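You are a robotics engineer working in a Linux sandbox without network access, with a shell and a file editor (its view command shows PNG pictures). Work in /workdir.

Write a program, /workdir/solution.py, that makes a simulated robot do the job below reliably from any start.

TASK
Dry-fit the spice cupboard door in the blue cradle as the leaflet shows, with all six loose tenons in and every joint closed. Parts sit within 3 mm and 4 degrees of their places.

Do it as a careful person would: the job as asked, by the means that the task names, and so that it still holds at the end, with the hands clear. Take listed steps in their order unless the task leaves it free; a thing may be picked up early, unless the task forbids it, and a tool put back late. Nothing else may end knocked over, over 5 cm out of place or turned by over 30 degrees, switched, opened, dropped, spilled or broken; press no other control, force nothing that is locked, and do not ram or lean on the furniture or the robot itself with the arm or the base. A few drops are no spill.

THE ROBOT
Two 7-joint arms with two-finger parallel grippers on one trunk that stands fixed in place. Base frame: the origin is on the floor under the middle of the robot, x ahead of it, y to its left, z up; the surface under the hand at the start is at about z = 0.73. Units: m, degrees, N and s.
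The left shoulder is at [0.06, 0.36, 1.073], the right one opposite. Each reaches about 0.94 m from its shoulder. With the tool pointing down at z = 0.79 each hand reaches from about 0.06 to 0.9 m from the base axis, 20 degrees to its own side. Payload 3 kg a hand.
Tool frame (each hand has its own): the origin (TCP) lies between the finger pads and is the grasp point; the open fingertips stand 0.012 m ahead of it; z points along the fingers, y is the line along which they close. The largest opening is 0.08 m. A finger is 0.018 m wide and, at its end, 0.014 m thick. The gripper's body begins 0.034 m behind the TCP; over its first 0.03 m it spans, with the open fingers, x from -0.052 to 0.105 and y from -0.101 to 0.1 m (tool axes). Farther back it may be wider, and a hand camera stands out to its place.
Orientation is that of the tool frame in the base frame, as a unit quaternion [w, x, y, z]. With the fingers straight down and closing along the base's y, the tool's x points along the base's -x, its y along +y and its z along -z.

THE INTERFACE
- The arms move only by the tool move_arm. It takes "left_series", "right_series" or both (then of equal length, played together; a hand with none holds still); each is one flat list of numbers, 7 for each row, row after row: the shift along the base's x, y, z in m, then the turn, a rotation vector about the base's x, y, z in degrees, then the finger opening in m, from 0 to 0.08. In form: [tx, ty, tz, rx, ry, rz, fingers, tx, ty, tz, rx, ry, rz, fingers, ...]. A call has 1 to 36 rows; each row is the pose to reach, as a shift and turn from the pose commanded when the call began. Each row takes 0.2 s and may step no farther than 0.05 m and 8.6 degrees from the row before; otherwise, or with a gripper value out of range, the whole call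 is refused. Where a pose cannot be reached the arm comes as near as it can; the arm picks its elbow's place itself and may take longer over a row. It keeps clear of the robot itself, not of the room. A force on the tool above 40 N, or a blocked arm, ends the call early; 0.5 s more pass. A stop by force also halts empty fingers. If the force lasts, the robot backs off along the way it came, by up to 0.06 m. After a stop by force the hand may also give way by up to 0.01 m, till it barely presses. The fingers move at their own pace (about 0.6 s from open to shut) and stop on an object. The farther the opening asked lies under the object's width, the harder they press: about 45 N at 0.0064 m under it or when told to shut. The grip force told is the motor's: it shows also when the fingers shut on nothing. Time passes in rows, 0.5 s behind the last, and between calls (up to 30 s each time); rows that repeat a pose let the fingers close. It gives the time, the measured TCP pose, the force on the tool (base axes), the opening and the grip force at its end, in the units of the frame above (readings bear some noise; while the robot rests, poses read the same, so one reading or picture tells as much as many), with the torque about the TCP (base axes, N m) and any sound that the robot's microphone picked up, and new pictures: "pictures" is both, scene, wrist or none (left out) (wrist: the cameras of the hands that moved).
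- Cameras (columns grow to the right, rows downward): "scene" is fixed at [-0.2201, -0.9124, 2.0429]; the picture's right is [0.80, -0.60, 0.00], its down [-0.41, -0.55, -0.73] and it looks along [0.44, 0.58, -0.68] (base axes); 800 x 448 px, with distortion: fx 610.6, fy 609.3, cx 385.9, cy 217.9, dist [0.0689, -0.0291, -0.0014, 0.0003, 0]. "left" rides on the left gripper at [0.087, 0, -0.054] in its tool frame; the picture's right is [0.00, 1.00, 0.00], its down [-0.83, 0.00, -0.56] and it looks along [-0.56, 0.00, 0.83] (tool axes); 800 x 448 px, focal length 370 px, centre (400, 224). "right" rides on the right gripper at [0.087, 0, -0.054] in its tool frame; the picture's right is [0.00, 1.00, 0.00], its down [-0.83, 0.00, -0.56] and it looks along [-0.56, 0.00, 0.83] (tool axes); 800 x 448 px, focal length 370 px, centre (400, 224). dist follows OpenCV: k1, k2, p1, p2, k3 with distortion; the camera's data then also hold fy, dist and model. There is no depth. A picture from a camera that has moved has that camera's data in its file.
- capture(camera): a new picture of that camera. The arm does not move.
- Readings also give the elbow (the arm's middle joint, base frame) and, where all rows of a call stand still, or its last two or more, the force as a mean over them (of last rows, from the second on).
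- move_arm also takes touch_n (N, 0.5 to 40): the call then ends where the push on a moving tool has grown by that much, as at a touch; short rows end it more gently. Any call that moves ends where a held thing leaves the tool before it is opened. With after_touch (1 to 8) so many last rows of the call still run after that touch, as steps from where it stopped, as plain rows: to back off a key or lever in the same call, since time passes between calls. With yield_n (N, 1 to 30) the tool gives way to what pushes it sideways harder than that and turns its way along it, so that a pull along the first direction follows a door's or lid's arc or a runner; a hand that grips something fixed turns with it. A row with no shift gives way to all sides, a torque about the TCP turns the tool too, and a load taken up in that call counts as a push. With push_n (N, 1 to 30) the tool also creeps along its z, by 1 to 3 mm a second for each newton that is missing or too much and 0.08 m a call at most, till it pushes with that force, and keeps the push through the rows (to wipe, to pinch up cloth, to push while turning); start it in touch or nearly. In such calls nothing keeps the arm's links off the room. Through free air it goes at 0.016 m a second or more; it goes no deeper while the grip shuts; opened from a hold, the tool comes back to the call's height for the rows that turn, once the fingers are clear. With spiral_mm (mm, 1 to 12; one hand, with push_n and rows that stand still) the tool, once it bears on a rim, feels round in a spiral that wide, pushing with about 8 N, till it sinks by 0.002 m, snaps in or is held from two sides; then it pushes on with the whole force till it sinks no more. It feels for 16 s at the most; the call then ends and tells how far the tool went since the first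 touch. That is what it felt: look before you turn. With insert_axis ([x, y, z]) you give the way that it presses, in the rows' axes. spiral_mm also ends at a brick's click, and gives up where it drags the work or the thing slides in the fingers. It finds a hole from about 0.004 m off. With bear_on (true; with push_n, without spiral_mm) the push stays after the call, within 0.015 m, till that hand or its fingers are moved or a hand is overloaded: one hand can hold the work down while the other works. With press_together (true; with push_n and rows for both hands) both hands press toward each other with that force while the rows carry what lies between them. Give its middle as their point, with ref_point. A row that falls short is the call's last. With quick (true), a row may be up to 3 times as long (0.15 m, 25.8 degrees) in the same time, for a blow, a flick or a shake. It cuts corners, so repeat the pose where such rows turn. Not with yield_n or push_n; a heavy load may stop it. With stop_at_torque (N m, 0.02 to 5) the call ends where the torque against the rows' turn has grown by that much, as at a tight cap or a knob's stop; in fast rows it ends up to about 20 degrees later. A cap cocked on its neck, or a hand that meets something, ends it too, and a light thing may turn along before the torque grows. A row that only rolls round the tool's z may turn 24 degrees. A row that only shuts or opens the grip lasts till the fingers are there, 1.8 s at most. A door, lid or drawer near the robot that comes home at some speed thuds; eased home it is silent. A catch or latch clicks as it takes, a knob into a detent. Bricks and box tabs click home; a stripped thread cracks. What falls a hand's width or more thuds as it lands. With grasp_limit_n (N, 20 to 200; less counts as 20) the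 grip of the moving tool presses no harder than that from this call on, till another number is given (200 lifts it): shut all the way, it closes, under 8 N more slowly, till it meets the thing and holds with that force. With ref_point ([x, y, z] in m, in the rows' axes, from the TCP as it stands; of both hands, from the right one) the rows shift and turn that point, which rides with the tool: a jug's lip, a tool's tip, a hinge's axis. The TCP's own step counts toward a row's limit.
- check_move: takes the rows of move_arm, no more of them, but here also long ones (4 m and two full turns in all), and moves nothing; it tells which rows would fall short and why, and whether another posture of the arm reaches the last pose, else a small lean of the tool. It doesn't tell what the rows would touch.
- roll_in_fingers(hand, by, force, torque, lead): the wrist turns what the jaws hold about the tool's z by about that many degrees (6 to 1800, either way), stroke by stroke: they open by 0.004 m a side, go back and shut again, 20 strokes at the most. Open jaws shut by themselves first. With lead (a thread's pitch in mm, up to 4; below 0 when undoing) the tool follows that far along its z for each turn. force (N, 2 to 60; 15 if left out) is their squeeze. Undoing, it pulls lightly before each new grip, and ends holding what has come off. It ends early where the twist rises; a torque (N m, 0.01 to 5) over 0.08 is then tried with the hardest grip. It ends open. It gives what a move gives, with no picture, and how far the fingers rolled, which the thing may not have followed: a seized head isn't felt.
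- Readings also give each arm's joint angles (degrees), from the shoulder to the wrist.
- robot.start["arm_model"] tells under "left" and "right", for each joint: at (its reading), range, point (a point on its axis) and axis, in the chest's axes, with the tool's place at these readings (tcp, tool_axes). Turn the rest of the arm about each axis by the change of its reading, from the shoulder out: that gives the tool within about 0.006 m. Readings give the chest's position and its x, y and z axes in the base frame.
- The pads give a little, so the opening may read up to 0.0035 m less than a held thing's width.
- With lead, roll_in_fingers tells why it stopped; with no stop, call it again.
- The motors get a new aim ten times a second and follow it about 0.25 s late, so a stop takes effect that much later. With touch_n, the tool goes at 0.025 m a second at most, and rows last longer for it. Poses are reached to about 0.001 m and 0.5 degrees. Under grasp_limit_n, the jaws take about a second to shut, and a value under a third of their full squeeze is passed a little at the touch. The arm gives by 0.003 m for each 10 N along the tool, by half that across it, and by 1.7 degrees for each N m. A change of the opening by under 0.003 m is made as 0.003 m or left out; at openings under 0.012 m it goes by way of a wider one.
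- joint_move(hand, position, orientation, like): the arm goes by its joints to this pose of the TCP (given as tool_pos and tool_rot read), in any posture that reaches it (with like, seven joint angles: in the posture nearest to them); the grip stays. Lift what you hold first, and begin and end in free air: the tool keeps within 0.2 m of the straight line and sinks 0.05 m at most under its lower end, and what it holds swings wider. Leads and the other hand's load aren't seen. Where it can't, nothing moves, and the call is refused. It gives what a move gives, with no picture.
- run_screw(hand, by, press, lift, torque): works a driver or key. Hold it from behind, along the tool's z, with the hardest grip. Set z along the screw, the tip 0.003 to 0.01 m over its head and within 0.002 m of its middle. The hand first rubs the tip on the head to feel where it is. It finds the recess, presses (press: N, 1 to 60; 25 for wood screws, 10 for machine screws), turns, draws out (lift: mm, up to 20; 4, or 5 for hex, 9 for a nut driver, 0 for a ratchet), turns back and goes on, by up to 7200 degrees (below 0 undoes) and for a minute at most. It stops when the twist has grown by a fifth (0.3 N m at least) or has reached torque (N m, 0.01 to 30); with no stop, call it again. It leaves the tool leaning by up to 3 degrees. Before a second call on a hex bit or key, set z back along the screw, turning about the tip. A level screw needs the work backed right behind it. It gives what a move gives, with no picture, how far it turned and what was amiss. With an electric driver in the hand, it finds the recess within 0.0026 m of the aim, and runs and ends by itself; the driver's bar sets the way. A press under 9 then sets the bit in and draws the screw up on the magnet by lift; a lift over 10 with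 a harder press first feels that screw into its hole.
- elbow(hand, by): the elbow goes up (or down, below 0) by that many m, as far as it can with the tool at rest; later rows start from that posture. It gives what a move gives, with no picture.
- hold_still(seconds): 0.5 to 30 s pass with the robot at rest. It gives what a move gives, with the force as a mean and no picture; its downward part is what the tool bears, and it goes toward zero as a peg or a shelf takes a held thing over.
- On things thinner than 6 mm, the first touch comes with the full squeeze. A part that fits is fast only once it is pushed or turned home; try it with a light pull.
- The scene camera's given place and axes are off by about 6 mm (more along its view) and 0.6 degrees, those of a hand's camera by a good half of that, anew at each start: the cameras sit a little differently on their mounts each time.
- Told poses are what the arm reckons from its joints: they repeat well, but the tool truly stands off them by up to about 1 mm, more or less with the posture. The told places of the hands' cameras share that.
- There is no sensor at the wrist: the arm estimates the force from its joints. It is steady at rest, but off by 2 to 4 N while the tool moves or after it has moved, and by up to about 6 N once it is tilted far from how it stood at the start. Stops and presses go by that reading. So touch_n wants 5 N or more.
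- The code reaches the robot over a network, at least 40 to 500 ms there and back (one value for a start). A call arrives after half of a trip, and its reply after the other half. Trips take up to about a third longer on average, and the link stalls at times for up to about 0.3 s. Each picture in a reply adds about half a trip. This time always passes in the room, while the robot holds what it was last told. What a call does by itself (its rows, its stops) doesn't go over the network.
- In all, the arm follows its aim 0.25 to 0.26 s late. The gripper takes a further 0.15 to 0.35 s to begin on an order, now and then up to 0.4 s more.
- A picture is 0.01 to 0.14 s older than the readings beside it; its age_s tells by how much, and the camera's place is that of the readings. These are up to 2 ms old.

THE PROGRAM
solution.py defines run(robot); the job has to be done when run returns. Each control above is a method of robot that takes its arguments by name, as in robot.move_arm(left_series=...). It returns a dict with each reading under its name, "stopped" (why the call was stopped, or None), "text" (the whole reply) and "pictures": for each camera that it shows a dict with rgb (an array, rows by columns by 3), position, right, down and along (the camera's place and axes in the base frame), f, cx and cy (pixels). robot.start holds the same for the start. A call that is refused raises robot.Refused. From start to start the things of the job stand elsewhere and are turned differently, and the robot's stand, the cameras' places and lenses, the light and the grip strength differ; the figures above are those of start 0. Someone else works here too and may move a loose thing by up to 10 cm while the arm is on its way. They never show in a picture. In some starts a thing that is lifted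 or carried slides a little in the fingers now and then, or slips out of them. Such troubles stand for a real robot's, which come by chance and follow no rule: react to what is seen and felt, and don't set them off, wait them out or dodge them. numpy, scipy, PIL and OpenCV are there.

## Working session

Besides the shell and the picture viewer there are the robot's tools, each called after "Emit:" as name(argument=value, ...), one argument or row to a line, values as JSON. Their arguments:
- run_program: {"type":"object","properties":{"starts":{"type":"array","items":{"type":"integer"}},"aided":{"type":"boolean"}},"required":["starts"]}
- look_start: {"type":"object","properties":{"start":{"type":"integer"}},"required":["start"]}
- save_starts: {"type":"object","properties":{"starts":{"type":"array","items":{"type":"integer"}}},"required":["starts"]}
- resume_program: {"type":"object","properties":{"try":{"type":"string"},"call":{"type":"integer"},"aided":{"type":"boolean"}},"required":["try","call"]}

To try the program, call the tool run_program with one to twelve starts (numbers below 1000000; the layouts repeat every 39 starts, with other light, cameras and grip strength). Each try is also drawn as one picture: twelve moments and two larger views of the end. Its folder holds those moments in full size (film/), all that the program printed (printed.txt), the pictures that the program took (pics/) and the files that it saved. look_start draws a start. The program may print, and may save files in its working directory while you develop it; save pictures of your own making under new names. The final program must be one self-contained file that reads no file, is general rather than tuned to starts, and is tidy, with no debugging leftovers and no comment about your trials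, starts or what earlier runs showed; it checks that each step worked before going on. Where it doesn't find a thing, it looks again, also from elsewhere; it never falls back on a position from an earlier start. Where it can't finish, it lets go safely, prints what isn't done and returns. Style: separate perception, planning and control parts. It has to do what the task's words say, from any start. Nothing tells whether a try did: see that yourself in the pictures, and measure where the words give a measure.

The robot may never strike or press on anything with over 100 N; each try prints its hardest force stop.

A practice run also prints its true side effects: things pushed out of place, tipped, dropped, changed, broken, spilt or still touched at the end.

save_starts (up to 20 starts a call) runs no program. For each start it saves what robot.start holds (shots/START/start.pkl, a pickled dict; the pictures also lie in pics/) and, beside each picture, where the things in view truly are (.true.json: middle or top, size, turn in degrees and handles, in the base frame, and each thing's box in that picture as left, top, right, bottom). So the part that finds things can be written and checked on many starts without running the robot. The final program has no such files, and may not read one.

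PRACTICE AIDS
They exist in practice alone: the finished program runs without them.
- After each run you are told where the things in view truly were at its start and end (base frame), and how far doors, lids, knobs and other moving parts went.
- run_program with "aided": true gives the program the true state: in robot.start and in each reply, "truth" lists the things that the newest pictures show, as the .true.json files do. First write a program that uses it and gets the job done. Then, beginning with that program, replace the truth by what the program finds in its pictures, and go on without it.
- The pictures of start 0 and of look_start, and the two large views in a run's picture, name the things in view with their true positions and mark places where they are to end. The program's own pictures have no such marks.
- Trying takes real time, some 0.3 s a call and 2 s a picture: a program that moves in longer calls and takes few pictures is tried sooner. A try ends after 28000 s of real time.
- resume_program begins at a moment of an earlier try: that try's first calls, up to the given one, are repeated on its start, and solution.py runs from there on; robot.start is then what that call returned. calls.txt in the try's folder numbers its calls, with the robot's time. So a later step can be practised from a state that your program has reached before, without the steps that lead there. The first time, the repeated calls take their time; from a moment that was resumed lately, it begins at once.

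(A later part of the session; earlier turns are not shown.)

View /workdir/v/a.png

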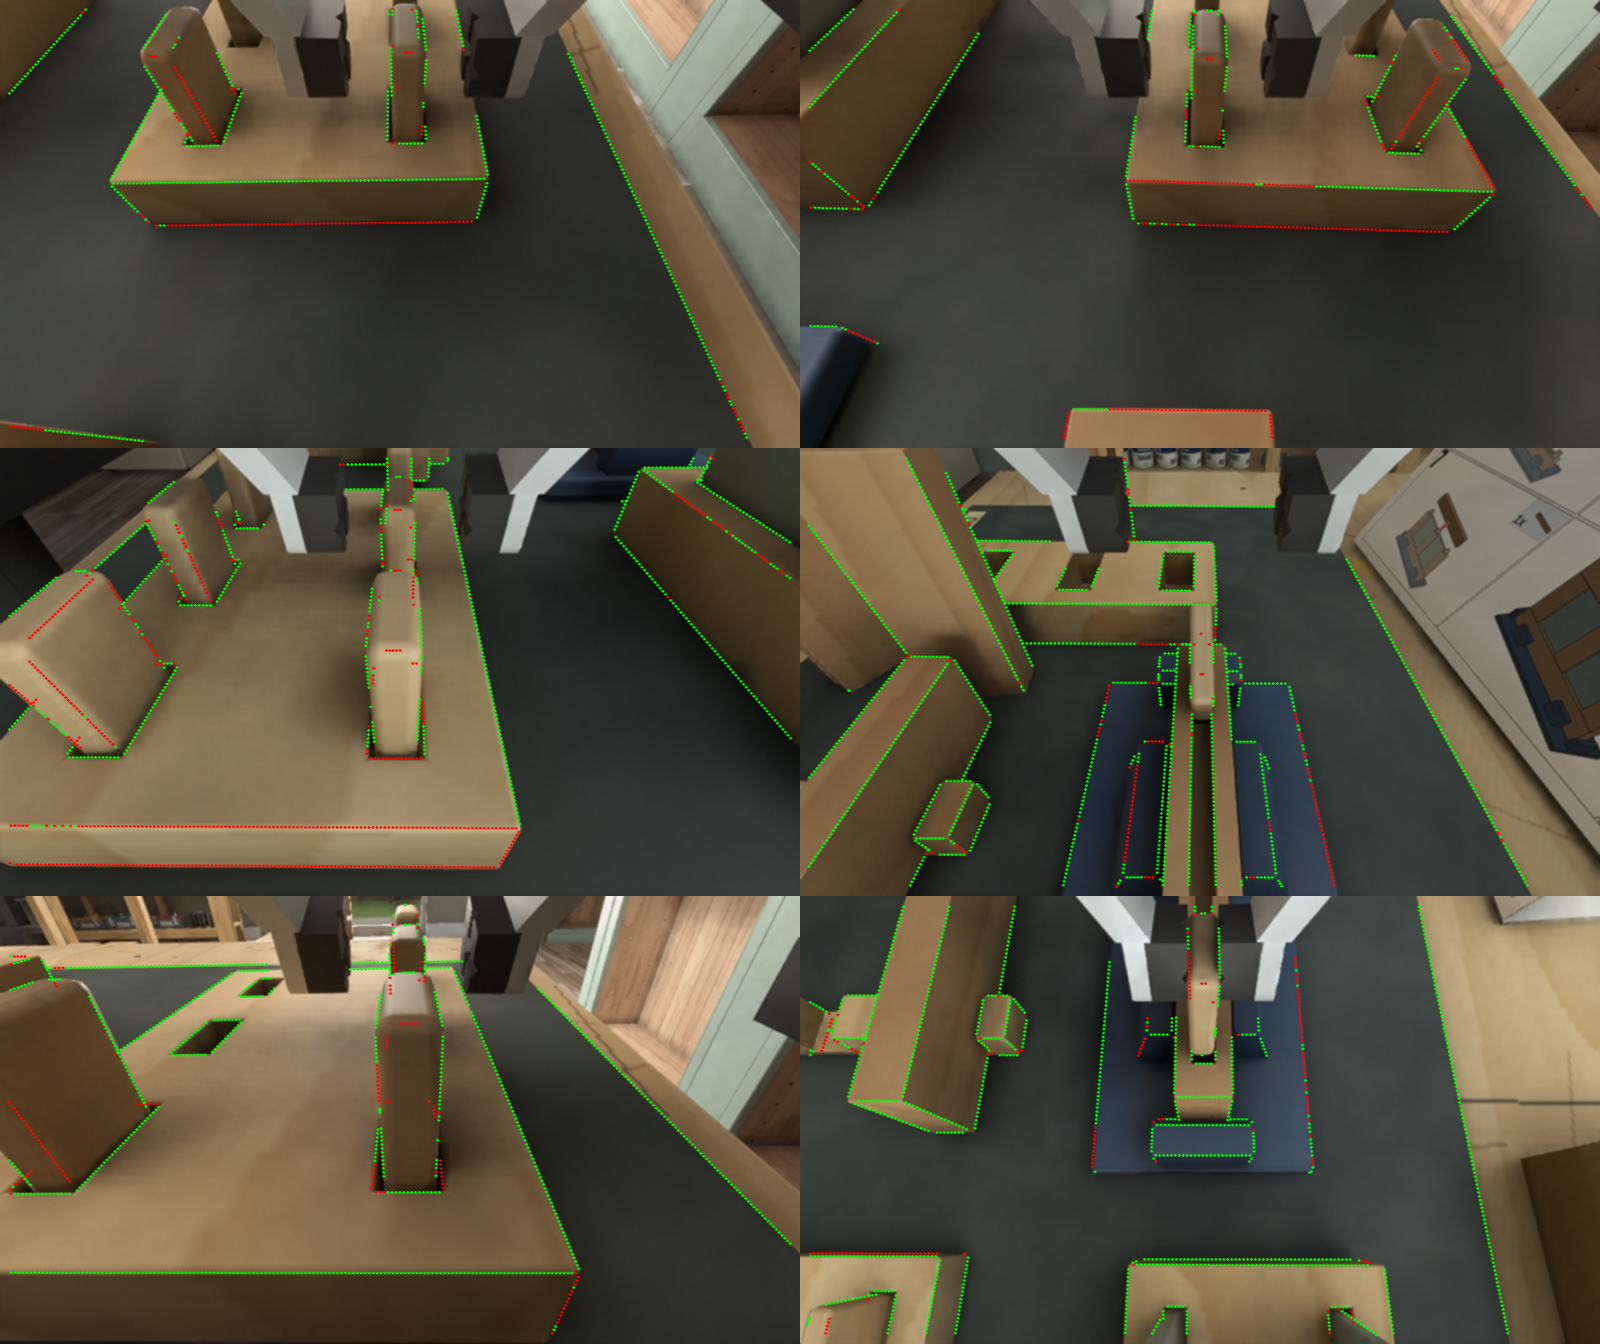

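```bash
cd /workdir; wc -l src/*.py dev/*.py; cat build.sh; cat src/a_geometry.py src/b_kit.py
```

```text
  138 src/a_geometry.py
   77 src/b_kit.py
  305 src/c_fit.py
  167 src/d_find.py
  310 src/e_plan.py
  317 src/f_control.py
  106 dev/geofit.py
   89 dev/geofit2.py
   45 dev/load.py
   11 dev/mont.py
   32 dev/plantest.py
   16 dev/rect.py
   96 dev/tail.py
   34 dev/xlib.py
 1743 total
#!/bin/bash
cd /workdir
if [ "$1" = final ]; then cat src/*.py > solution.py; else cat src/*.py dev/tail.py > solution.py; fi
python3 -c "import ast;ast.parse(open('solution.py').read())" && wc -l solution.py
"""Dry-fit the spice cupboard door in the blue cradle, in the order of the leaflet.

The file has four parts: geometry (shapes of the kit), perception (fitting those
shapes to the hand cameras' pictures), planning (grasps, reach, clearance) and
control (arm moves and the job itself).

Poses of things are kept in the kit frame: origin on the board under the middle
of the cradle, x away from the robot, y along the cradle to the left, z up.
Lengths are in m, angles in degrees unless a name says otherwise.
"""
import itertools

import cv2
import numpy as np
from scipy.spatial import cKDTree
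from scipy.spatial.transform import Rotation

# =============================================================================
# Geometry
# =============================================================================

MM = 0.001
DEG = np.pi / 180
X, Y, Z = np.eye(3)


def rotation(rotvec):
    return Rotation.from_rotvec(np.array(rotvec, float)).as_matrix()


def rotvec_of(matrix):
    return Rotation.from_matrix(matrix).as_rotvec()


def turn(axis, degrees):
    return rotation(axis * degrees * DEG)


def unit(v):
    return v / np.maximum(np.linalg.norm(v, axis=-1, keepdims=True), 1e-12)


class Pose:
    """A rigid transform; `a @ b` chains two of them and `a(points)` maps points."""

    def __init__(self, t=(0, 0, 0), R=None):
        self.t = np.array(t, float)
        self.R = np.eye(3) if R is None else np.array(R, float)

    def __matmul__(self, other):
        return Pose(self.R @ other.t + self.t, self.R @ other.R)

    def __call__(self, points):
        return np.asarray(points) @ self.R.T + self.t

    @property
    def inv(self):
        return Pose(-self.R.T @ self.t, self.R.T)

    @property
    def yaw(self):
        return np.arctan2(self.R[1, 0], self.R[0, 0]) / DEG

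    @property
    def lean(self):
        """Angle between this pose's z axis and the vertical."""
        return np.arccos(np.clip(self.R[2, 2], -1, 1)) / DEG

    def shifted(self, by):
        return Pose(self.t + by, self.R)

    def nudged(self, step):
        """Moved by a shift and a turn (radians), both in its own axes."""
        return self @ Pose(step[:3], rotation(step[3:]))

    def step_to(self, other):
        rel = self.inv @ other
        return np.r_[rel.t, rotvec_of(rel.R)]


def upright(x, y, z, yaw=0.0):
    return Pose((x, y, z), turn(Z, yaw))


class Shape:
    """Straight edges (to match pictures) and solid boxes (for hiding and clearance).

    An edge holds its two ends, the normals of the two faces that meet there and
    its rounding radius. The builders take millimetres.
    """

    def __init__(self):
        self.edges = np.zeros((0, 4, 3))
        self.radii = np.zeros(0)
        self.boxes = np.zeros((0, 2, 3))

    def edge(self, a, b, n1, n2, radius=0.0):
        row = [np.array(a) * MM, np.array(b) * MM, n1, n2]
        self.edges = np.concatenate([self.edges, [row]])
        self.radii = np.append(self.radii, radius * MM)

    def solid(self, xs, ys, zs):
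        box = np.sort(np.array([xs, ys, zs], float), axis=1).T * MM
        self.boxes = np.concatenate([self.boxes, [box]])
        return self

    def prism(self, outline, axis, span, radius=0.0):
        """Edges of an outline, given in the two axes that follow `axis`, drawn out along it."""
        w, u, v = np.roll(np.eye(3), -axis, axis=0)
        corners = np.array([a * u + b * v for a, b in outline])
        following = np.roll(corners, -1, axis=0)
        sense = np.sign(np.cross(corners, following).sum(axis=0) @ w)
        normals = unit(np.cross(following - corners, w)) * sense
        low, high = sorted(span)
        for i, (a, b) in enumerate(zip(corners, following)):
            self.edge(a + low * w, b + low * w, normals[i], -w, radius)
            self.edge(a + high * w, b + high * w, normals[i], w, radius)
            if np.cross(normals[i - 1], normals[i]) @ w * sense > 0:
                self.edge(a + low * w, a + high * w, normals[i - 1], normals[i], radius)
        return self

    def block(self, xs, ys, zs, radius=0.0):
        (x0, x1), (y0, y1), span = [(min(s) + radius, max(s) - radius) for s in (xs, ys, zs)]
        self.prism([(x0, y0), (x1, y0), (x1, y1), (x0, y1)], 2, span, radius)
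        return self.solid(*[(min(s) + radius / 2, max(s) - radius / 2) for s in (xs, ys, zs)])

    def line(self, a, b, z):
        """An edge drawn on a level face: the top face if z is above zero, else the bottom."""
        up = Z * np.sign(z)
        self.edge((*a, z), (*b, z), up, up)

    def mouth(self, x, y, size_x, size_y, z):
        """The rim of a rectangular pocket."""
        corners = [(x + i * size_x / 2, y + j * size_y / 2) for i, j in ((-1, -1), (1, -1), (1, 1), (-1, 1))]
        for a, b in zip(corners, corners[1:] + corners[:1]):
            self.line(a, b, z)
        return self



SIZES = {kind: np.array(size) * MM for kind, size in {
    "bottom stile": (330, 20, 45), "top stile": (330, 20, 45),
    "end rail": (48, 20, 125), "twin rail": (48, 20, 125),
    "tenon": (22, 8, 40), "panel": (104, 6, 138)}.items()}
RAILS = ("end rail", "twin rail")
JOINTS = (141, 0, -141)
MORTISE_LENGTH, MORTISE_WIDTH, GROOVE_WIDTH, GROOVE_DEPTH = 23.2, 8.6, 7.1, 8
BOARD_X, BOARD_Y, BOARD_THICKNESS = (-250, 130), (-460, 460), 9
TENON_POCKETS = list(itertools.product((-180, -125), (-245, -292, -339)))
PANEL_SLOTS = [(-10, -290), (50, -290)]
STILE_NOTCHES = (-190, -120)
RACK_FLOOR = 4
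TABLE_HEIGHT = 0.73


def kit_shape():
    """The board with the cradle and the racks that are fixed on it."""
    kit = Shape().block((-50, 50), (-185, 185), (0, 12), 2)
    for end in (-1, 1):
        for side in (-1, 1):
            cheek = [(12, side * 10.7), (31, side * 10.7), (36, side * 13.4), (36, side * 24), (12, side * 32)]
            kit.prism(cheek, 1, (end * 80, end * 130)).solid((side * 10.7, side * 25), (end * 80, end * 130), (12, 33))
        stop = [(end * y, z) for y, z in ((166.4, 12), (166.4, 31.4), (170.3, 36), (182.4, 36), (182.4, 12))]
        kit.prism(stop, 0, (-20, 20)).solid((-20, 20), (end * 166.4, end * 182.4), (12, 33))
        for xs in ((-215, -201), (-179, -131), (-109, -95)):
            kit.block(xs, (end * 98, end * 122), (0, 18))
    kit.block((-170, 10), (230, 310), (0, 32))
    for x in (-15, -80, -145):
        kit.mouth(x, 270, 22.8, 50.8, 32)
    kit.block((-28, 68), (-358, -222), (0, 28))
    for x, y in PANEL_SLOTS:
        kit.mouth(x, y, 8, 108, 28)
    kit.block((-200, -105), (-364, -220), (0, 20))
    for x, y in TENON_POCKETS:
        kit.mouth(x, y, 10.4, 24.4, 20)
    kit.mouth(np.mean(BOARD_X), 0, np.ptp(BOARD_X), np.ptp(BOARD_Y), 0.01)
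    return kit.solid(BOARD_X, BOARD_Y, (-BOARD_THICKNESS, 0))


def stile_shape(groove_face):
    """A stile with its groove and mortises on top (1) or underneath (-1)."""
    stile, z = Shape().block((-165, 165), (-10, 10), (-22.5, 22.5)), 22.5 * groove_face
    long, wide, groove = MORTISE_LENGTH / 2, MORTISE_WIDTH / 2, GROOVE_WIDTH / 2
    for side in (-1, 1):
        for joint in JOINTS:
            stile.line((joint - long, side * wide), (joint + long, side * wide), z)
        stile.line((side * (JOINTS[0] + long), -wide), (side * (JOINTS[0] + long), wide), z)
        for end in (-1, 1):
            stile.line((end * long, side * groove), (end * (JOINTS[0] - long), side * groove), z)
    return stile


def rail_shape(grooved):
    """A rail with a mortise in each end and a groove in the edges listed (1 for +x, -1 for -x)."""
    rail, outline, groove, floor = Shape(), [], GROOVE_WIDTH / 2, 24 - GROOVE_DEPTH
    for side in (1, -1):
        notch = [(24, -groove), (floor, -groove), (floor, groove), (24, groove)] if side in grooved else []
        outline += [(side * x, side * y) for x, y in [(24, -10), *notch, (24, 10)]]
        rail.solid((-24, 24), (side * groove, side * 10), (-62.5, 62.5))
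        rail.mouth(0, 0, MORTISE_LENGTH, MORTISE_WIDTH, side * 62.5)
    rail.solid((-floor if -1 in grooved else -24, floor), (-10, 10), (-62.5, 62.5))
    return rail.prism(outline, 2, (-62.5, 62.5))


SHAPES = {
    "kit": kit_shape(),
    "bottom stile": stile_shape(1), "top stile": stile_shape(-1),
    "end rail": rail_shape((1,)), "twin rail": rail_shape((1, -1)),
    "tenon": Shape().block((-11, 11), (-4, 4), (-20, 20), 2),
    "panel": Shape().block((-52, 52), (-3, 3), (-69, 69), 1.5)}


def standing(kind, x, y, floor, yaw=90.0):
    """The pose of a part that stands on a floor; millimetres."""
    return upright(x * MM, y * MM, floor * MM + SIZES[kind][2] / 2, yaw)
```

```bash
cd /workdir; cat src/c_fit.py src/d_find.py
```

```text
# =============================================================================
# Perception
# =============================================================================

class Body:
    """A shape at a pose: in the kit frame, or in the tool frame of `holder`.

    `play` tells how far, in its own axes, it may have strayed from that pose.
    """

    def __init__(self, kind, pose, play=None):
        self.kind = kind
        self.pose = pose
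        self.play = play
        self.holder = None

    @property
    def shape(self):
        return SHAPES[self.kind]

    @property
    def size(self):
        return SIZES[self.kind]


def finger_shape(gap):
    """Generous solids around both fingers, in the tool frame."""
    shape, half = Shape(), gap / MM / 2
    for side in (-1, 1):
        shape.solid((-10.5, 10.5), (side * (half + 0.8), side * (half + 17)), (-10, 14))
        shape.solid((-13, 13), (side * (half + 5), side * (half + 32)), (-40, -4))
    return shape


class Calibration:
    """What is known of one arm: its camera's true mount and where it sees the kit."""

    def __init__(self, told_mount):
        self.told_mount = told_mount
        self.start_from(Pose((0, 0, TABLE_HEIGHT + BOARD_THICKNESS * MM)))

    def start_from(self, kit):
        self.mount, self.kit = self.told_mount, kit
        self.doubt()

    def doubt(self):
        self.covariance = np.diag(np.r_[spread(4, 0.5), spread((8, 8, 3), (0.2, 0.2, 1.5))] ** 2)


def spread(shift_mm, turn_deg):
    """Standard deviations of the six freedoms of a pose."""
    return np.r_[np.ones(3) * shift_mm * MM, np.ones(3) * turn_deg * DEG]


ARM_ERROR = spread(0.7, 0.12)
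FIXED = spread(0.001, 0.001)


class View:
    """A hand camera's picture, with the estimate of where the tool truly was."""

    def __init__(self, picture, hand, told, gap, calibration):
        self.hand, self.told, self.calibration = hand, told, calibration
        self.fingers = finger_shape(gap)
        self.image = cv2.GaussianBlur(np.asarray(picture["rgb"], np.float32), (0, 0), 0.7)
        self.height, self.width = self.image.shape[:2]
        self.focal = picture["f"]
        self.centre = np.array([picture["cx"], picture["cy"]]) - 0.5
        self.arm_error = Pose()

    @property
    def tool(self):
        return self.calibration.kit.inv @ self.told @ self.arm_error

    @property
    def camera(self):
        return self.tool @ self.calibration.mount

    @property
    def frame(self):
        """Maps kit poses to the arm's own readings, as they hold near this view."""
        return self.told @ self.tool.inv

    def to_camera(self, body):
        return (self.calibration.mount if body.holder else self.camera).inv @ body.pose

    def pixels(self, points):
        return points[..., :2] / np.maximum(points[..., 2:], 1e-3) * self.focal + self.centre

    def colours(self, pixels):
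        """Colours at an array of pixel positions of shape (rows, columns, 2)."""
        return cv2.remap(self.image, pixels.astype(np.float32), None, cv2.INTER_LINEAR)

    def open_area(self):
        """A mask of the picture that is 1 but for its border and the fingers."""
        mask = np.pad(np.ones((self.height - 8, self.width - 8), np.float32), 4)
        for box in self.fingers.boxes:
            corners = self.calibration.mount.inv(list(itertools.product(*box.T)))
            cv2.fillConvexPoly(mask, cv2.convexHull(self.pixels(corners).astype(np.int32)), 0)
        return mask


def camera_pose(picture):
    axes = np.array([picture["right"], picture["down"], picture["along"]]).T
    return Pose(picture["position"], Rotation.from_matrix(axes).as_matrix())


def hidden(points, pose, boxes, slack=0.25 * MM):
    """Which points (camera frame) lie behind or inside boxes that stand at `pose`."""
    origin = pose.inv.t
    rays = points @ pose.R
    rays = np.where(np.abs(rays) < 1e-9, 1e-9, rays)[:, None]
    a, b = (boxes[:, 0] + slack - origin) / rays, (boxes[:, 1] - slack - origin) / rays
    enter, leave = np.minimum(a, b).max(-1), np.maximum(a, b).min(-1)
    return ((enter < leave) & (enter < 1) & (leave > 0)).any(-1)


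def edge_points(view, body, pitch):
    """Points along the edges of a body that face the camera.

    Returns the points and their edges' directions in the body's frame, the edges' numbers,
    and the radius of those that are rounded and show only as a change of shade.
    """
    pose = view.to_camera(body)
    edges, radii = body.shape.edges, body.shape.radii
    eye = pose.inv.t
    along = unit(edges[:, 1] - edges[:, 0])
    sight = eye - edges[:, 0]
    front = (edges[:, 2:] * sight[:, None]).sum(-1) > 0
    shown, shaded, ridge = front.any(1), front.all(1), unit(edges[:, 2:].sum(1))
    outward = unit(np.cross(along, sight))
    outward *= np.sign((outward * ridge).sum(-1))[:, None]
    outward = np.where(shaded[:, None], ridge, outward) * radii[:, None]
    shown &= (radii == 0) | ~shaded | ((edges[:, 2:] * unit(sight)[:, None]).sum(-1).min(1) > 0.35)
    a, b = pose(edges[:, 0] + outward), pose(edges[:, 1] + outward)

    wide, high = (view.centre - 6) / view.focal
    walls = np.array([[1, 0, wide], [-1, 0, wide], [0, 1, high], [0, -1, high]])
    da, db = a @ walls.T, b @ walls.T
    cut = da / np.where(np.abs(da - db) < 1e-12, 1e-12, da - db)
    first, last = np.where(da < 0, cut, 0).max(1), np.where(db < 0, cut, 1).min(1)
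    shown &= ~((da < 0) & (db < 0)).any(1) & (first < last)
    a, b = a + (b - a) * first[:, None], a + (b - a) * last[:, None]
    length = np.linalg.norm(view.pixels(a) - view.pixels(b), axis=1)
    counts = np.where(shown & (length > 6), np.ceil((length - 5) / pitch), 0).astype(int)

    number = np.repeat(np.arange(len(edges)), counts)
    rank = np.arange(counts.sum()) - np.repeat(np.cumsum(counts) - counts, counts)
    a, b, length = a[number], b[number], length[number]
    s = ((2.5 + (length - 5) * (rank + 0.5) / counts[number]) / length)[:, None]
    s = s * a[:, 2:] / (s * a[:, 2:] + (1 - s) * b[:, 2:])
    return pose.inv(a + (b - a) * s), along[number], number, (radii * shaded)[number]


def image_normals(points, directions):
    """Unit normals, in the picture, of lines through camera-frame points."""
    return unit(np.cross(points, directions)[..., :2])


class Samples:
    """The edge points of some bodies that a view should show, with the image edges near them."""

    def __init__(self, view, bodies, others=(), pitch=4.0):
        self.view, self.bodies = view, list(bodies)
        found = [edge_points(view, body, pitch) for body in self.bodies]
        self.local, self.along, self.edge, self.softness = (np.concatenate(column) for column in zip(*found))
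        self.owner = np.concatenate([np.full(len(f[0]), i) for i, f in enumerate(found)])
        points = self.points()
        clear = ~hidden(points, view.calibration.mount.inv, view.fingers.boxes)
        for body in dict.fromkeys([*self.bodies, *others]):
            clear &= ~hidden(points, view.to_camera(body), body.shape.boxes)
        self.keep(clear)
        self.keep(~self.crowded(pitch))

    def keep(self, chosen):
        self.local, self.along = self.local[chosen], self.along[chosen]
        self.edge, self.owner, self.softness = self.edge[chosen], self.owner[chosen], self.softness[chosen]
        points, directions = self.points(), self.along.copy()
        for i, body in enumerate(self.bodies):
            directions[self.owner == i] = self.along[self.owner == i] @ self.view.to_camera(body).R.T
        self.pixels, self.normals = self.view.pixels(points), image_normals(points, directions)

    def points(self):
        points = np.zeros_like(self.local)
        for i, body in enumerate(self.bodies):
            points[self.owner == i] = self.view.to_camera(body)(self.local[self.owner == i])
        return points

    def crowded(self, pitch):
        """Points with another, parallel edge so near that the two blur into one."""
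        i, j = cKDTree(self.pixels).query_pairs(pitch + 1, output_type="ndarray").T
        apart = np.abs(((self.pixels[i] - self.pixels[j]) * self.normals[i]).sum(1))
        parallel = np.abs((self.normals[i] * self.normals[j]).sum(1)) > 0.9
        close = parallel & (apart > 0.5) & (apart < 2.8)
        return np.isin(np.arange(len(self.local)), np.r_[i[close], j[close]])

    def search(self, reach):
        """Find the image edges within `reach` pixels of each point, across its edge."""
        offsets = np.arange(-reach - 2, reach + 2.1, 0.5)
        line = self.pixels[:, None] + offsets[:, None] * self.normals[:, None]
        tangent = (self.normals[:, ::-1] * (1, -1))[:, None]
        profile = sum(self.view.colours(line + k * tangent) for k in (-1.5, -0.5, 0.5, 1.5)) / 4
        slope = np.linalg.norm(profile[:, 3:] - profile[:, :-3], axis=-1)
        offsets = (offsets[3:] + offsets[:-3]) / 2
        level = (profile[:, 3:] + profile[:, :-3]).mean(-1) / 2
        before, here, after = slope[:, :-2], slope[:, 1:-1], slope[:, 2:]
        strongest = cv2.dilate(slope, np.ones((1, 15), np.uint8))[:, 1:-1]
        peak = (here >= before) & (here > after) & (here > 0.35 * strongest) & (here > 5)
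        relative = here / (level[:, 1:-1] + 25)
        self.strength = np.where(peak, relative ** 2 / (relative ** 2 + 0.1 ** 2), 0)
        bend = np.minimum(before - 2 * here + after, -1e-6)
        self.found = offsets[1:-1] + 0.25 * np.clip((before - after) / bend, -1, 1)

    def match(self, blur):
        """Each point's distance to its image edge, in pixels, and the trust in that match."""
        moved = ((self.view.pixels(self.points()) - self.pixels) * self.normals).sum(1)
        misses = self.found - moved[:, None]
        weights = self.strength * np.exp(-0.5 * (misses / blur) ** 2)
        total = weights.sum(1)
        return (weights * misses).sum(1) / (total + 1e-9), total / (total + 0.08)

    def jacobian(self, points, frame):
        """Pixel motion across the edges per nudge of a frame (given in camera axes) that carries them."""
        pull = np.c_[self.normals, -(self.normals * points[:, :2]).sum(1) / points[:, 2]]
        pull *= self.view.focal / points[:, 2:]
        return np.c_[pull @ frame.R, np.cross(points - frame.t, pull) @ frame.R]

    def weights(self):
        """Points of one edge err together, so a long edge counts for less than its points."""
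        _, group, size = np.unique(self.owner * 1000 + self.edge, return_inverse=True, return_counts=True)
        shading = 0.2 * self.softness * self.view.focal / self.points()[:, 2]
        return 1 / (0.5 ** 2 + (0.12 ** 2 + shading ** 2) * size[group])


class Evidence:
    """How many edge points of a body should show, and how many of them do."""

    def __init__(self, points=0, agreeing=0):
        self.points, self.agreeing = int(points), int(agreeing)

    def __add__(self, other):
        return Evidence(self.points + other.points, self.agreeing + other.agreeing)

    @property
    def share(self):
        return self.agreeing / max(self.points, 1)

    @property
    def weight(self):
        return self.agreeing - 0.5 * self.points

    @property
    def confirms(self):
        return self.points >= 12 and self.share >= 0.55

    @property
    def denies(self):
        return self.points >= 30 and self.share < 0.35


def fit_view(view, bodies, loose, others=(), arm_error=ARM_ERROR, calibrate=False, blur=2.5):
    """Adjust the view and the `loose` bodies (body: spread) till their edges match the picture.

    `others` only hide edges. With `calibrate`, the camera's mount and the kit's place are
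    adjusted as well. Returns the Evidence for each body.
    """
    cal = view.calibration
    unknown = [(view, "arm_error")] + [(body, "pose") for body in loose]
    variance = np.concatenate([arm_error, *loose.values()]) ** 2
    information = np.diag(1 / variance)
    if calibrate:
        unknown += [(cal, "mount"), (cal, "kit")]
        information = np.pad(information, (0, 12))
        information[-12:, -12:] = np.linalg.inv(cal.covariance)
    priors = [getattr(*slot) for slot in unknown]

    for schedule in (np.geomspace(blur, 1.2, 7), np.geomspace(1.2, 0.6, 5)):
        samples = Samples(view, bodies, others)
        if len(samples.local) < 4:
            return {body: Evidence() for body in bodies}
        samples.search(np.ceil(2.5 * schedule[0]))
        standing = np.array([not body.holder for body in bodies])[samples.owner, None]
        for width in schedule:
            points = samples.points()
            columns = [-samples.jacobian(points, cal.mount.inv) * standing]
            columns += [samples.jacobian(points, view.to_camera(body)) * (samples.owner == bodies.index(body))[:, None]
                        for body in loose]
            if calibrate:
                columns += [-samples.jacobian(points, Pose()), samples.jacobian(points, view.camera.inv) * standing]
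            J = np.hstack(columns)
            misses, trust = samples.match(width)
            weighted = J.T * trust * samples.weights()
            drift = np.concatenate([prior.step_to(getattr(*slot)) for prior, slot in zip(priors, unknown)])
            covariance = np.linalg.inv(weighted @ J + information)
            step = covariance @ (weighted @ misses - information @ drift)
            for slot, part in zip(unknown, step.reshape(-1, 6)):
                setattr(*slot, getattr(*slot).nudged(part))
    if calibrate:
        cal.covariance = covariance[-12:, -12:]

    misses, trust = samples.match(0.8)
    agree = (trust > 0.5) & (np.abs(misses) < 1.0)
    return {body: Evidence((samples.owner == i).sum(), agree[samples.owner == i].sum())
            for i, body in enumerate(bodies)}


class Window:
    """A level rectangle of the kit frame, cut into square cells; rows run along y."""

    def __init__(self, xs, ys, cell):
        self.cell = cell
        self.xy = np.stack(np.meshgrid(np.arange(*xs, cell), np.arange(*ys, cell)), axis=-1).astype(np.float32)

    def edge_field(self, views, height):
        """The direction of picture edges at that height (as a doubled angle), averaged over the views."""
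        points = np.dstack([self.xy, np.full(self.xy.shape[:2], height)])
        total, seen = np.zeros(self.xy.shape, np.float32), np.zeros(self.xy.shape[:2], np.float32)
        for view in views:
            local = view.camera.inv(points)
            pixels = view.pixels(local).astype(np.float32)
            shown = cv2.remap(view.open_area(), pixels, None, cv2.INTER_NEAREST) * (local[..., 2] > 0.03)
            gy, gx = np.gradient(np.log(view.colours(pixels) + 20), axis=(0, 1))
            xx, yy, xy = (gx * gx).sum(-1), (gy * gy).sum(-1), (gx * gy).sum(-1)
            total += np.dstack([xx - yy, 2 * xy]) * (shown / (xx + yy + 0.1 ** 2))[..., None]
            seen += shown
        return cv2.GaussianBlur(total / np.maximum(seen, 1)[..., None], (0, 0), 0.8)


def level_outline(shape, pose, cell):
    """Points and direction angles along a shape's upper, level edges, grouped by height."""
    levels = {}
    for (a, b, *normals), radius in zip(shape.edges, shape.radii):
        a, b, normals = pose(a), pose(b), np.array(normals) @ pose.R.T
        if abs(a[2] - b[2]) < 0.1 * MM and normals[:, 2].max() > 0.99:
            count = int(np.ceil(np.linalg.norm(b - a) / cell))
            points = a + np.outer((np.arange(count) + 0.5) / count, b - a) + 0.7 * radius * normals.sum(0)
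            angle = np.arctan2(b[1] - a[1], b[0] - a[0])
            levels.setdefault(round(points[0, 2], 3), []).extend((x, y, angle) for x, y, _ in points)
    return {height: np.array(rows) for height, rows in levels.items()}


def scan(views, shape, rest, window, yaws, count):
    """The likeliest places in a window for a shape that has the height and attitude of `rest`.

    Returns up to `count` pairs of a score (0 to 1) and a pose, best first.
    """
    levels = level_outline(shape, rest, window.cell)
    fields = {height: cv2.split(window.edge_field(views, height)) for height in levels}
    best, best_yaw = np.zeros((2, *window.xy.shape[:2]), np.float32)
    for yaw in yaws:
        score = 0
        for height, outline in levels.items():
            cells = np.rint(outline[:, :2] @ turn(Z, yaw)[:2, :2].T / window.cell).astype(int)
            half, doubled = np.abs(cells).max(0), 2 * (outline[:, 2] + yaw * DEG)
            for field, weights in zip(fields[height], (-np.cos(doubled), -np.sin(doubled))):
                kernel = np.zeros(2 * half[::-1] + 1, np.float32)
                np.add.at(kernel, tuple((cells + half).T[::-1]), weights)
                score = score + cv2.filter2D(field, -1, kernel, borderType=cv2.BORDER_CONSTANT)
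        best_yaw[score > best] = yaw
        best = np.maximum(best, score)
    best /= sum(map(len, levels.values()))
    peaks = []
    while len(peaks) < count and best.max() > 0.08:
        row, column = np.unravel_index(best.argmax(), best.shape)
        peaks.append((best[row, column], upright(*window.xy[row, column], 0, best_yaw[row, column]) @ rest))
        cv2.circle(best, (int(column), int(row)), int(12 * MM / window.cell), 0, -1)
    return peaks


def find_kit(views):
    """Where the kit is in the base frame, or None, from views that aren't calibrated yet."""
    window = Window((0.1, 1.15), (-0.8, 0.8), 4 * MM)
    peaks = scan(views, SHAPES["kit"], Pose(), window, np.arange(-30, 31, 1.5), 1)
    return views[0].calibration.kit @ peaks[0][1] if peaks and peaks[0][0] > 0.15 else None


def find_leaflet(views):
    """The pose of the leaflet's foot, or None."""
    foot = Shape()
    foot.line((0, -210), (0, 210), 0.01)
    window = Window((0.136, 0.22), (-0.16, 0.44), 2 * MM)
    peaks = scan(views, foot, Pose((0, 0, -BOARD_THICKNESS * MM)), window, np.arange(-9, 9.1, 0.5), 1)
    return peaks[0][1] if peaks and peaks[0][0] > 0.15 else None


STANDING = spread((2, 2, 0.2), (0.1, 0.05, 2))
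RACKED = {"tenon": spread((1, 1, 0.2), (1.5, 1, 2.5)), "panel": spread((1.5, 1.5, 0.2), (1.5, 0.2, 0.5))}


class Scene:
    """The kit and its parts, as last seen."""

    def __init__(self):
        self.kit = Body("kit", Pose())
        self.parts = [Body("tenon", standing("tenon", x, y, RACK_FLOOR), RACKED["tenon"]) for x, y in TENON_POCKETS]
        self.parts += [Body("panel", standing("panel", x, y, RACK_FLOOR), RACKED["panel"]) for x, y in PANEL_SLOTS]
        self.parts += [Body(kind, standing(kind, x, 0, RACK_FLOOR), STANDING)
                       for kind, x in zip(("bottom stile", "top stile"), STILE_NOTCHES)]
        self.missing = ["end rail", "end rail", "twin rail"]
        self.leaflet = upright(BOARD_X[1] * MM + 0.012, 0.13, -BOARD_THICKNESS * MM)

    def observe(self, view, focus=(), **options):
        """Fit the whole scene to a view; the parts in `focus` may have strayed the most."""
        loose = {part: part.play * (1 if part in focus else 0.25)
                 for part in self.parts if part.holder in (None, view.hand)}
        return fit_view(view, [self.kit, *loose], loose, **options)

    def calibrate(self, views):
        """Settle one arm's calibration on its survey views; returns the evidence for the kit."""
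        for blur in (6, 2.5):
            views[0].calibration.doubt()
            evidence = Evidence()
            for view in views:
                view.arm_error = Pose()
                fit = fit_view(view, [self.kit], {}, self.parts, calibrate=True, blur=blur)
                evidence += fit[self.kit]
        for view in views:
            view.arm_error = Pose()
            fit_view(view, [self.kit], {}, self.parts)
        return evidence

    def weigh(self, part, views):
        """Fit one part alone to the views that show most of it; returns the evidence for it."""
        others = [self.kit] + [other for other in self.parts if other is not part and not other.holder]
        shown = sorted(views, key=lambda view: len(Samples(view, [part], others).local))[-4:]
        for view in shown:
            fit_view(view, [part], {part: part.play}, others, FIXED)
        return sum((fit_view(view, [part], {part: part.play * 0.25}, others, FIXED, blur=1.5)[part]
                    for view in shown), Evidence())

    def lose(self, part):
        self.parts.remove(part)
        self.missing.append(part.kind)

    def search(self, views, around=None):
        """Look in the views for the missing parts, everywhere or near a point."""
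        xs, ys = (-0.38, 0.2), (-0.56, 0.56)
        if around is not None:
            xs, ys = np.add.outer(around[:2], (-0.3, 0.3))
        for family in (RAILS, ("bottom stile",), ("top stile",)):
            wanted = [kind for kind in self.missing if kind in family]
            if not wanted:
                continue
            found = [self.best_reading(family, pose, views)
                     for pose in standing_places(family[-1], views, xs, ys, len(wanted) + 2)]
            for evidence, part in sorted(found, key=lambda pair: -pair[0].weight):
                apart = all(np.linalg.norm((part.pose.t - other.pose.t)[:2]) > 0.018
                            for other in self.parts if not other.holder)
                if evidence.confirms and apart and part.kind in self.missing:
                    self.missing.remove(part.kind)
                    self.parts.append(part)

    def best_reading(self, kinds, pose, views):
        """Which of these kinds, facing which way, the views show at a pose: its evidence and body."""
        readings = [Body(kind, pose @ upright(0, 0, 0, yaw), STANDING)
                    for kind in kinds for yaw in ((0, 180) if kind == "end rail" else (0,))]
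        return max(((self.weigh(part, views), part) for part in readings), key=lambda pair: pair[0].weight)


def standing_places(kind, views, xs, ys, count):
    """The likeliest poses of a part that stands on the board, on the table or in its rack."""
    length = SIZES[kind][0]
    window = Window(xs, ys, 1 * MM if length < 0.1 else 2 * MM)
    yaws = np.arange(0, 180, 4 * window.cell / length / DEG)
    peaks = []
    for floor in (0, -BOARD_THICKNESS) + (RACK_FLOOR,) * (kind not in RAILS):
        for score, pose in scan(views, SHAPES[kind], standing(kind, 0, 0, floor, 0), window, yaws, count):
            inset = min(np.ptp(span) / 2 - abs(at / MM - np.mean(span)) for at, span in zip(pose.t, (BOARD_X, BOARD_Y)))
            if inset < 0 if floor < 0 else inset > -10:
                peaks.append((score, pose))
    return [pose for _, pose in sorted(peaks, key=lambda peak: -peak[0])[:count]]
```

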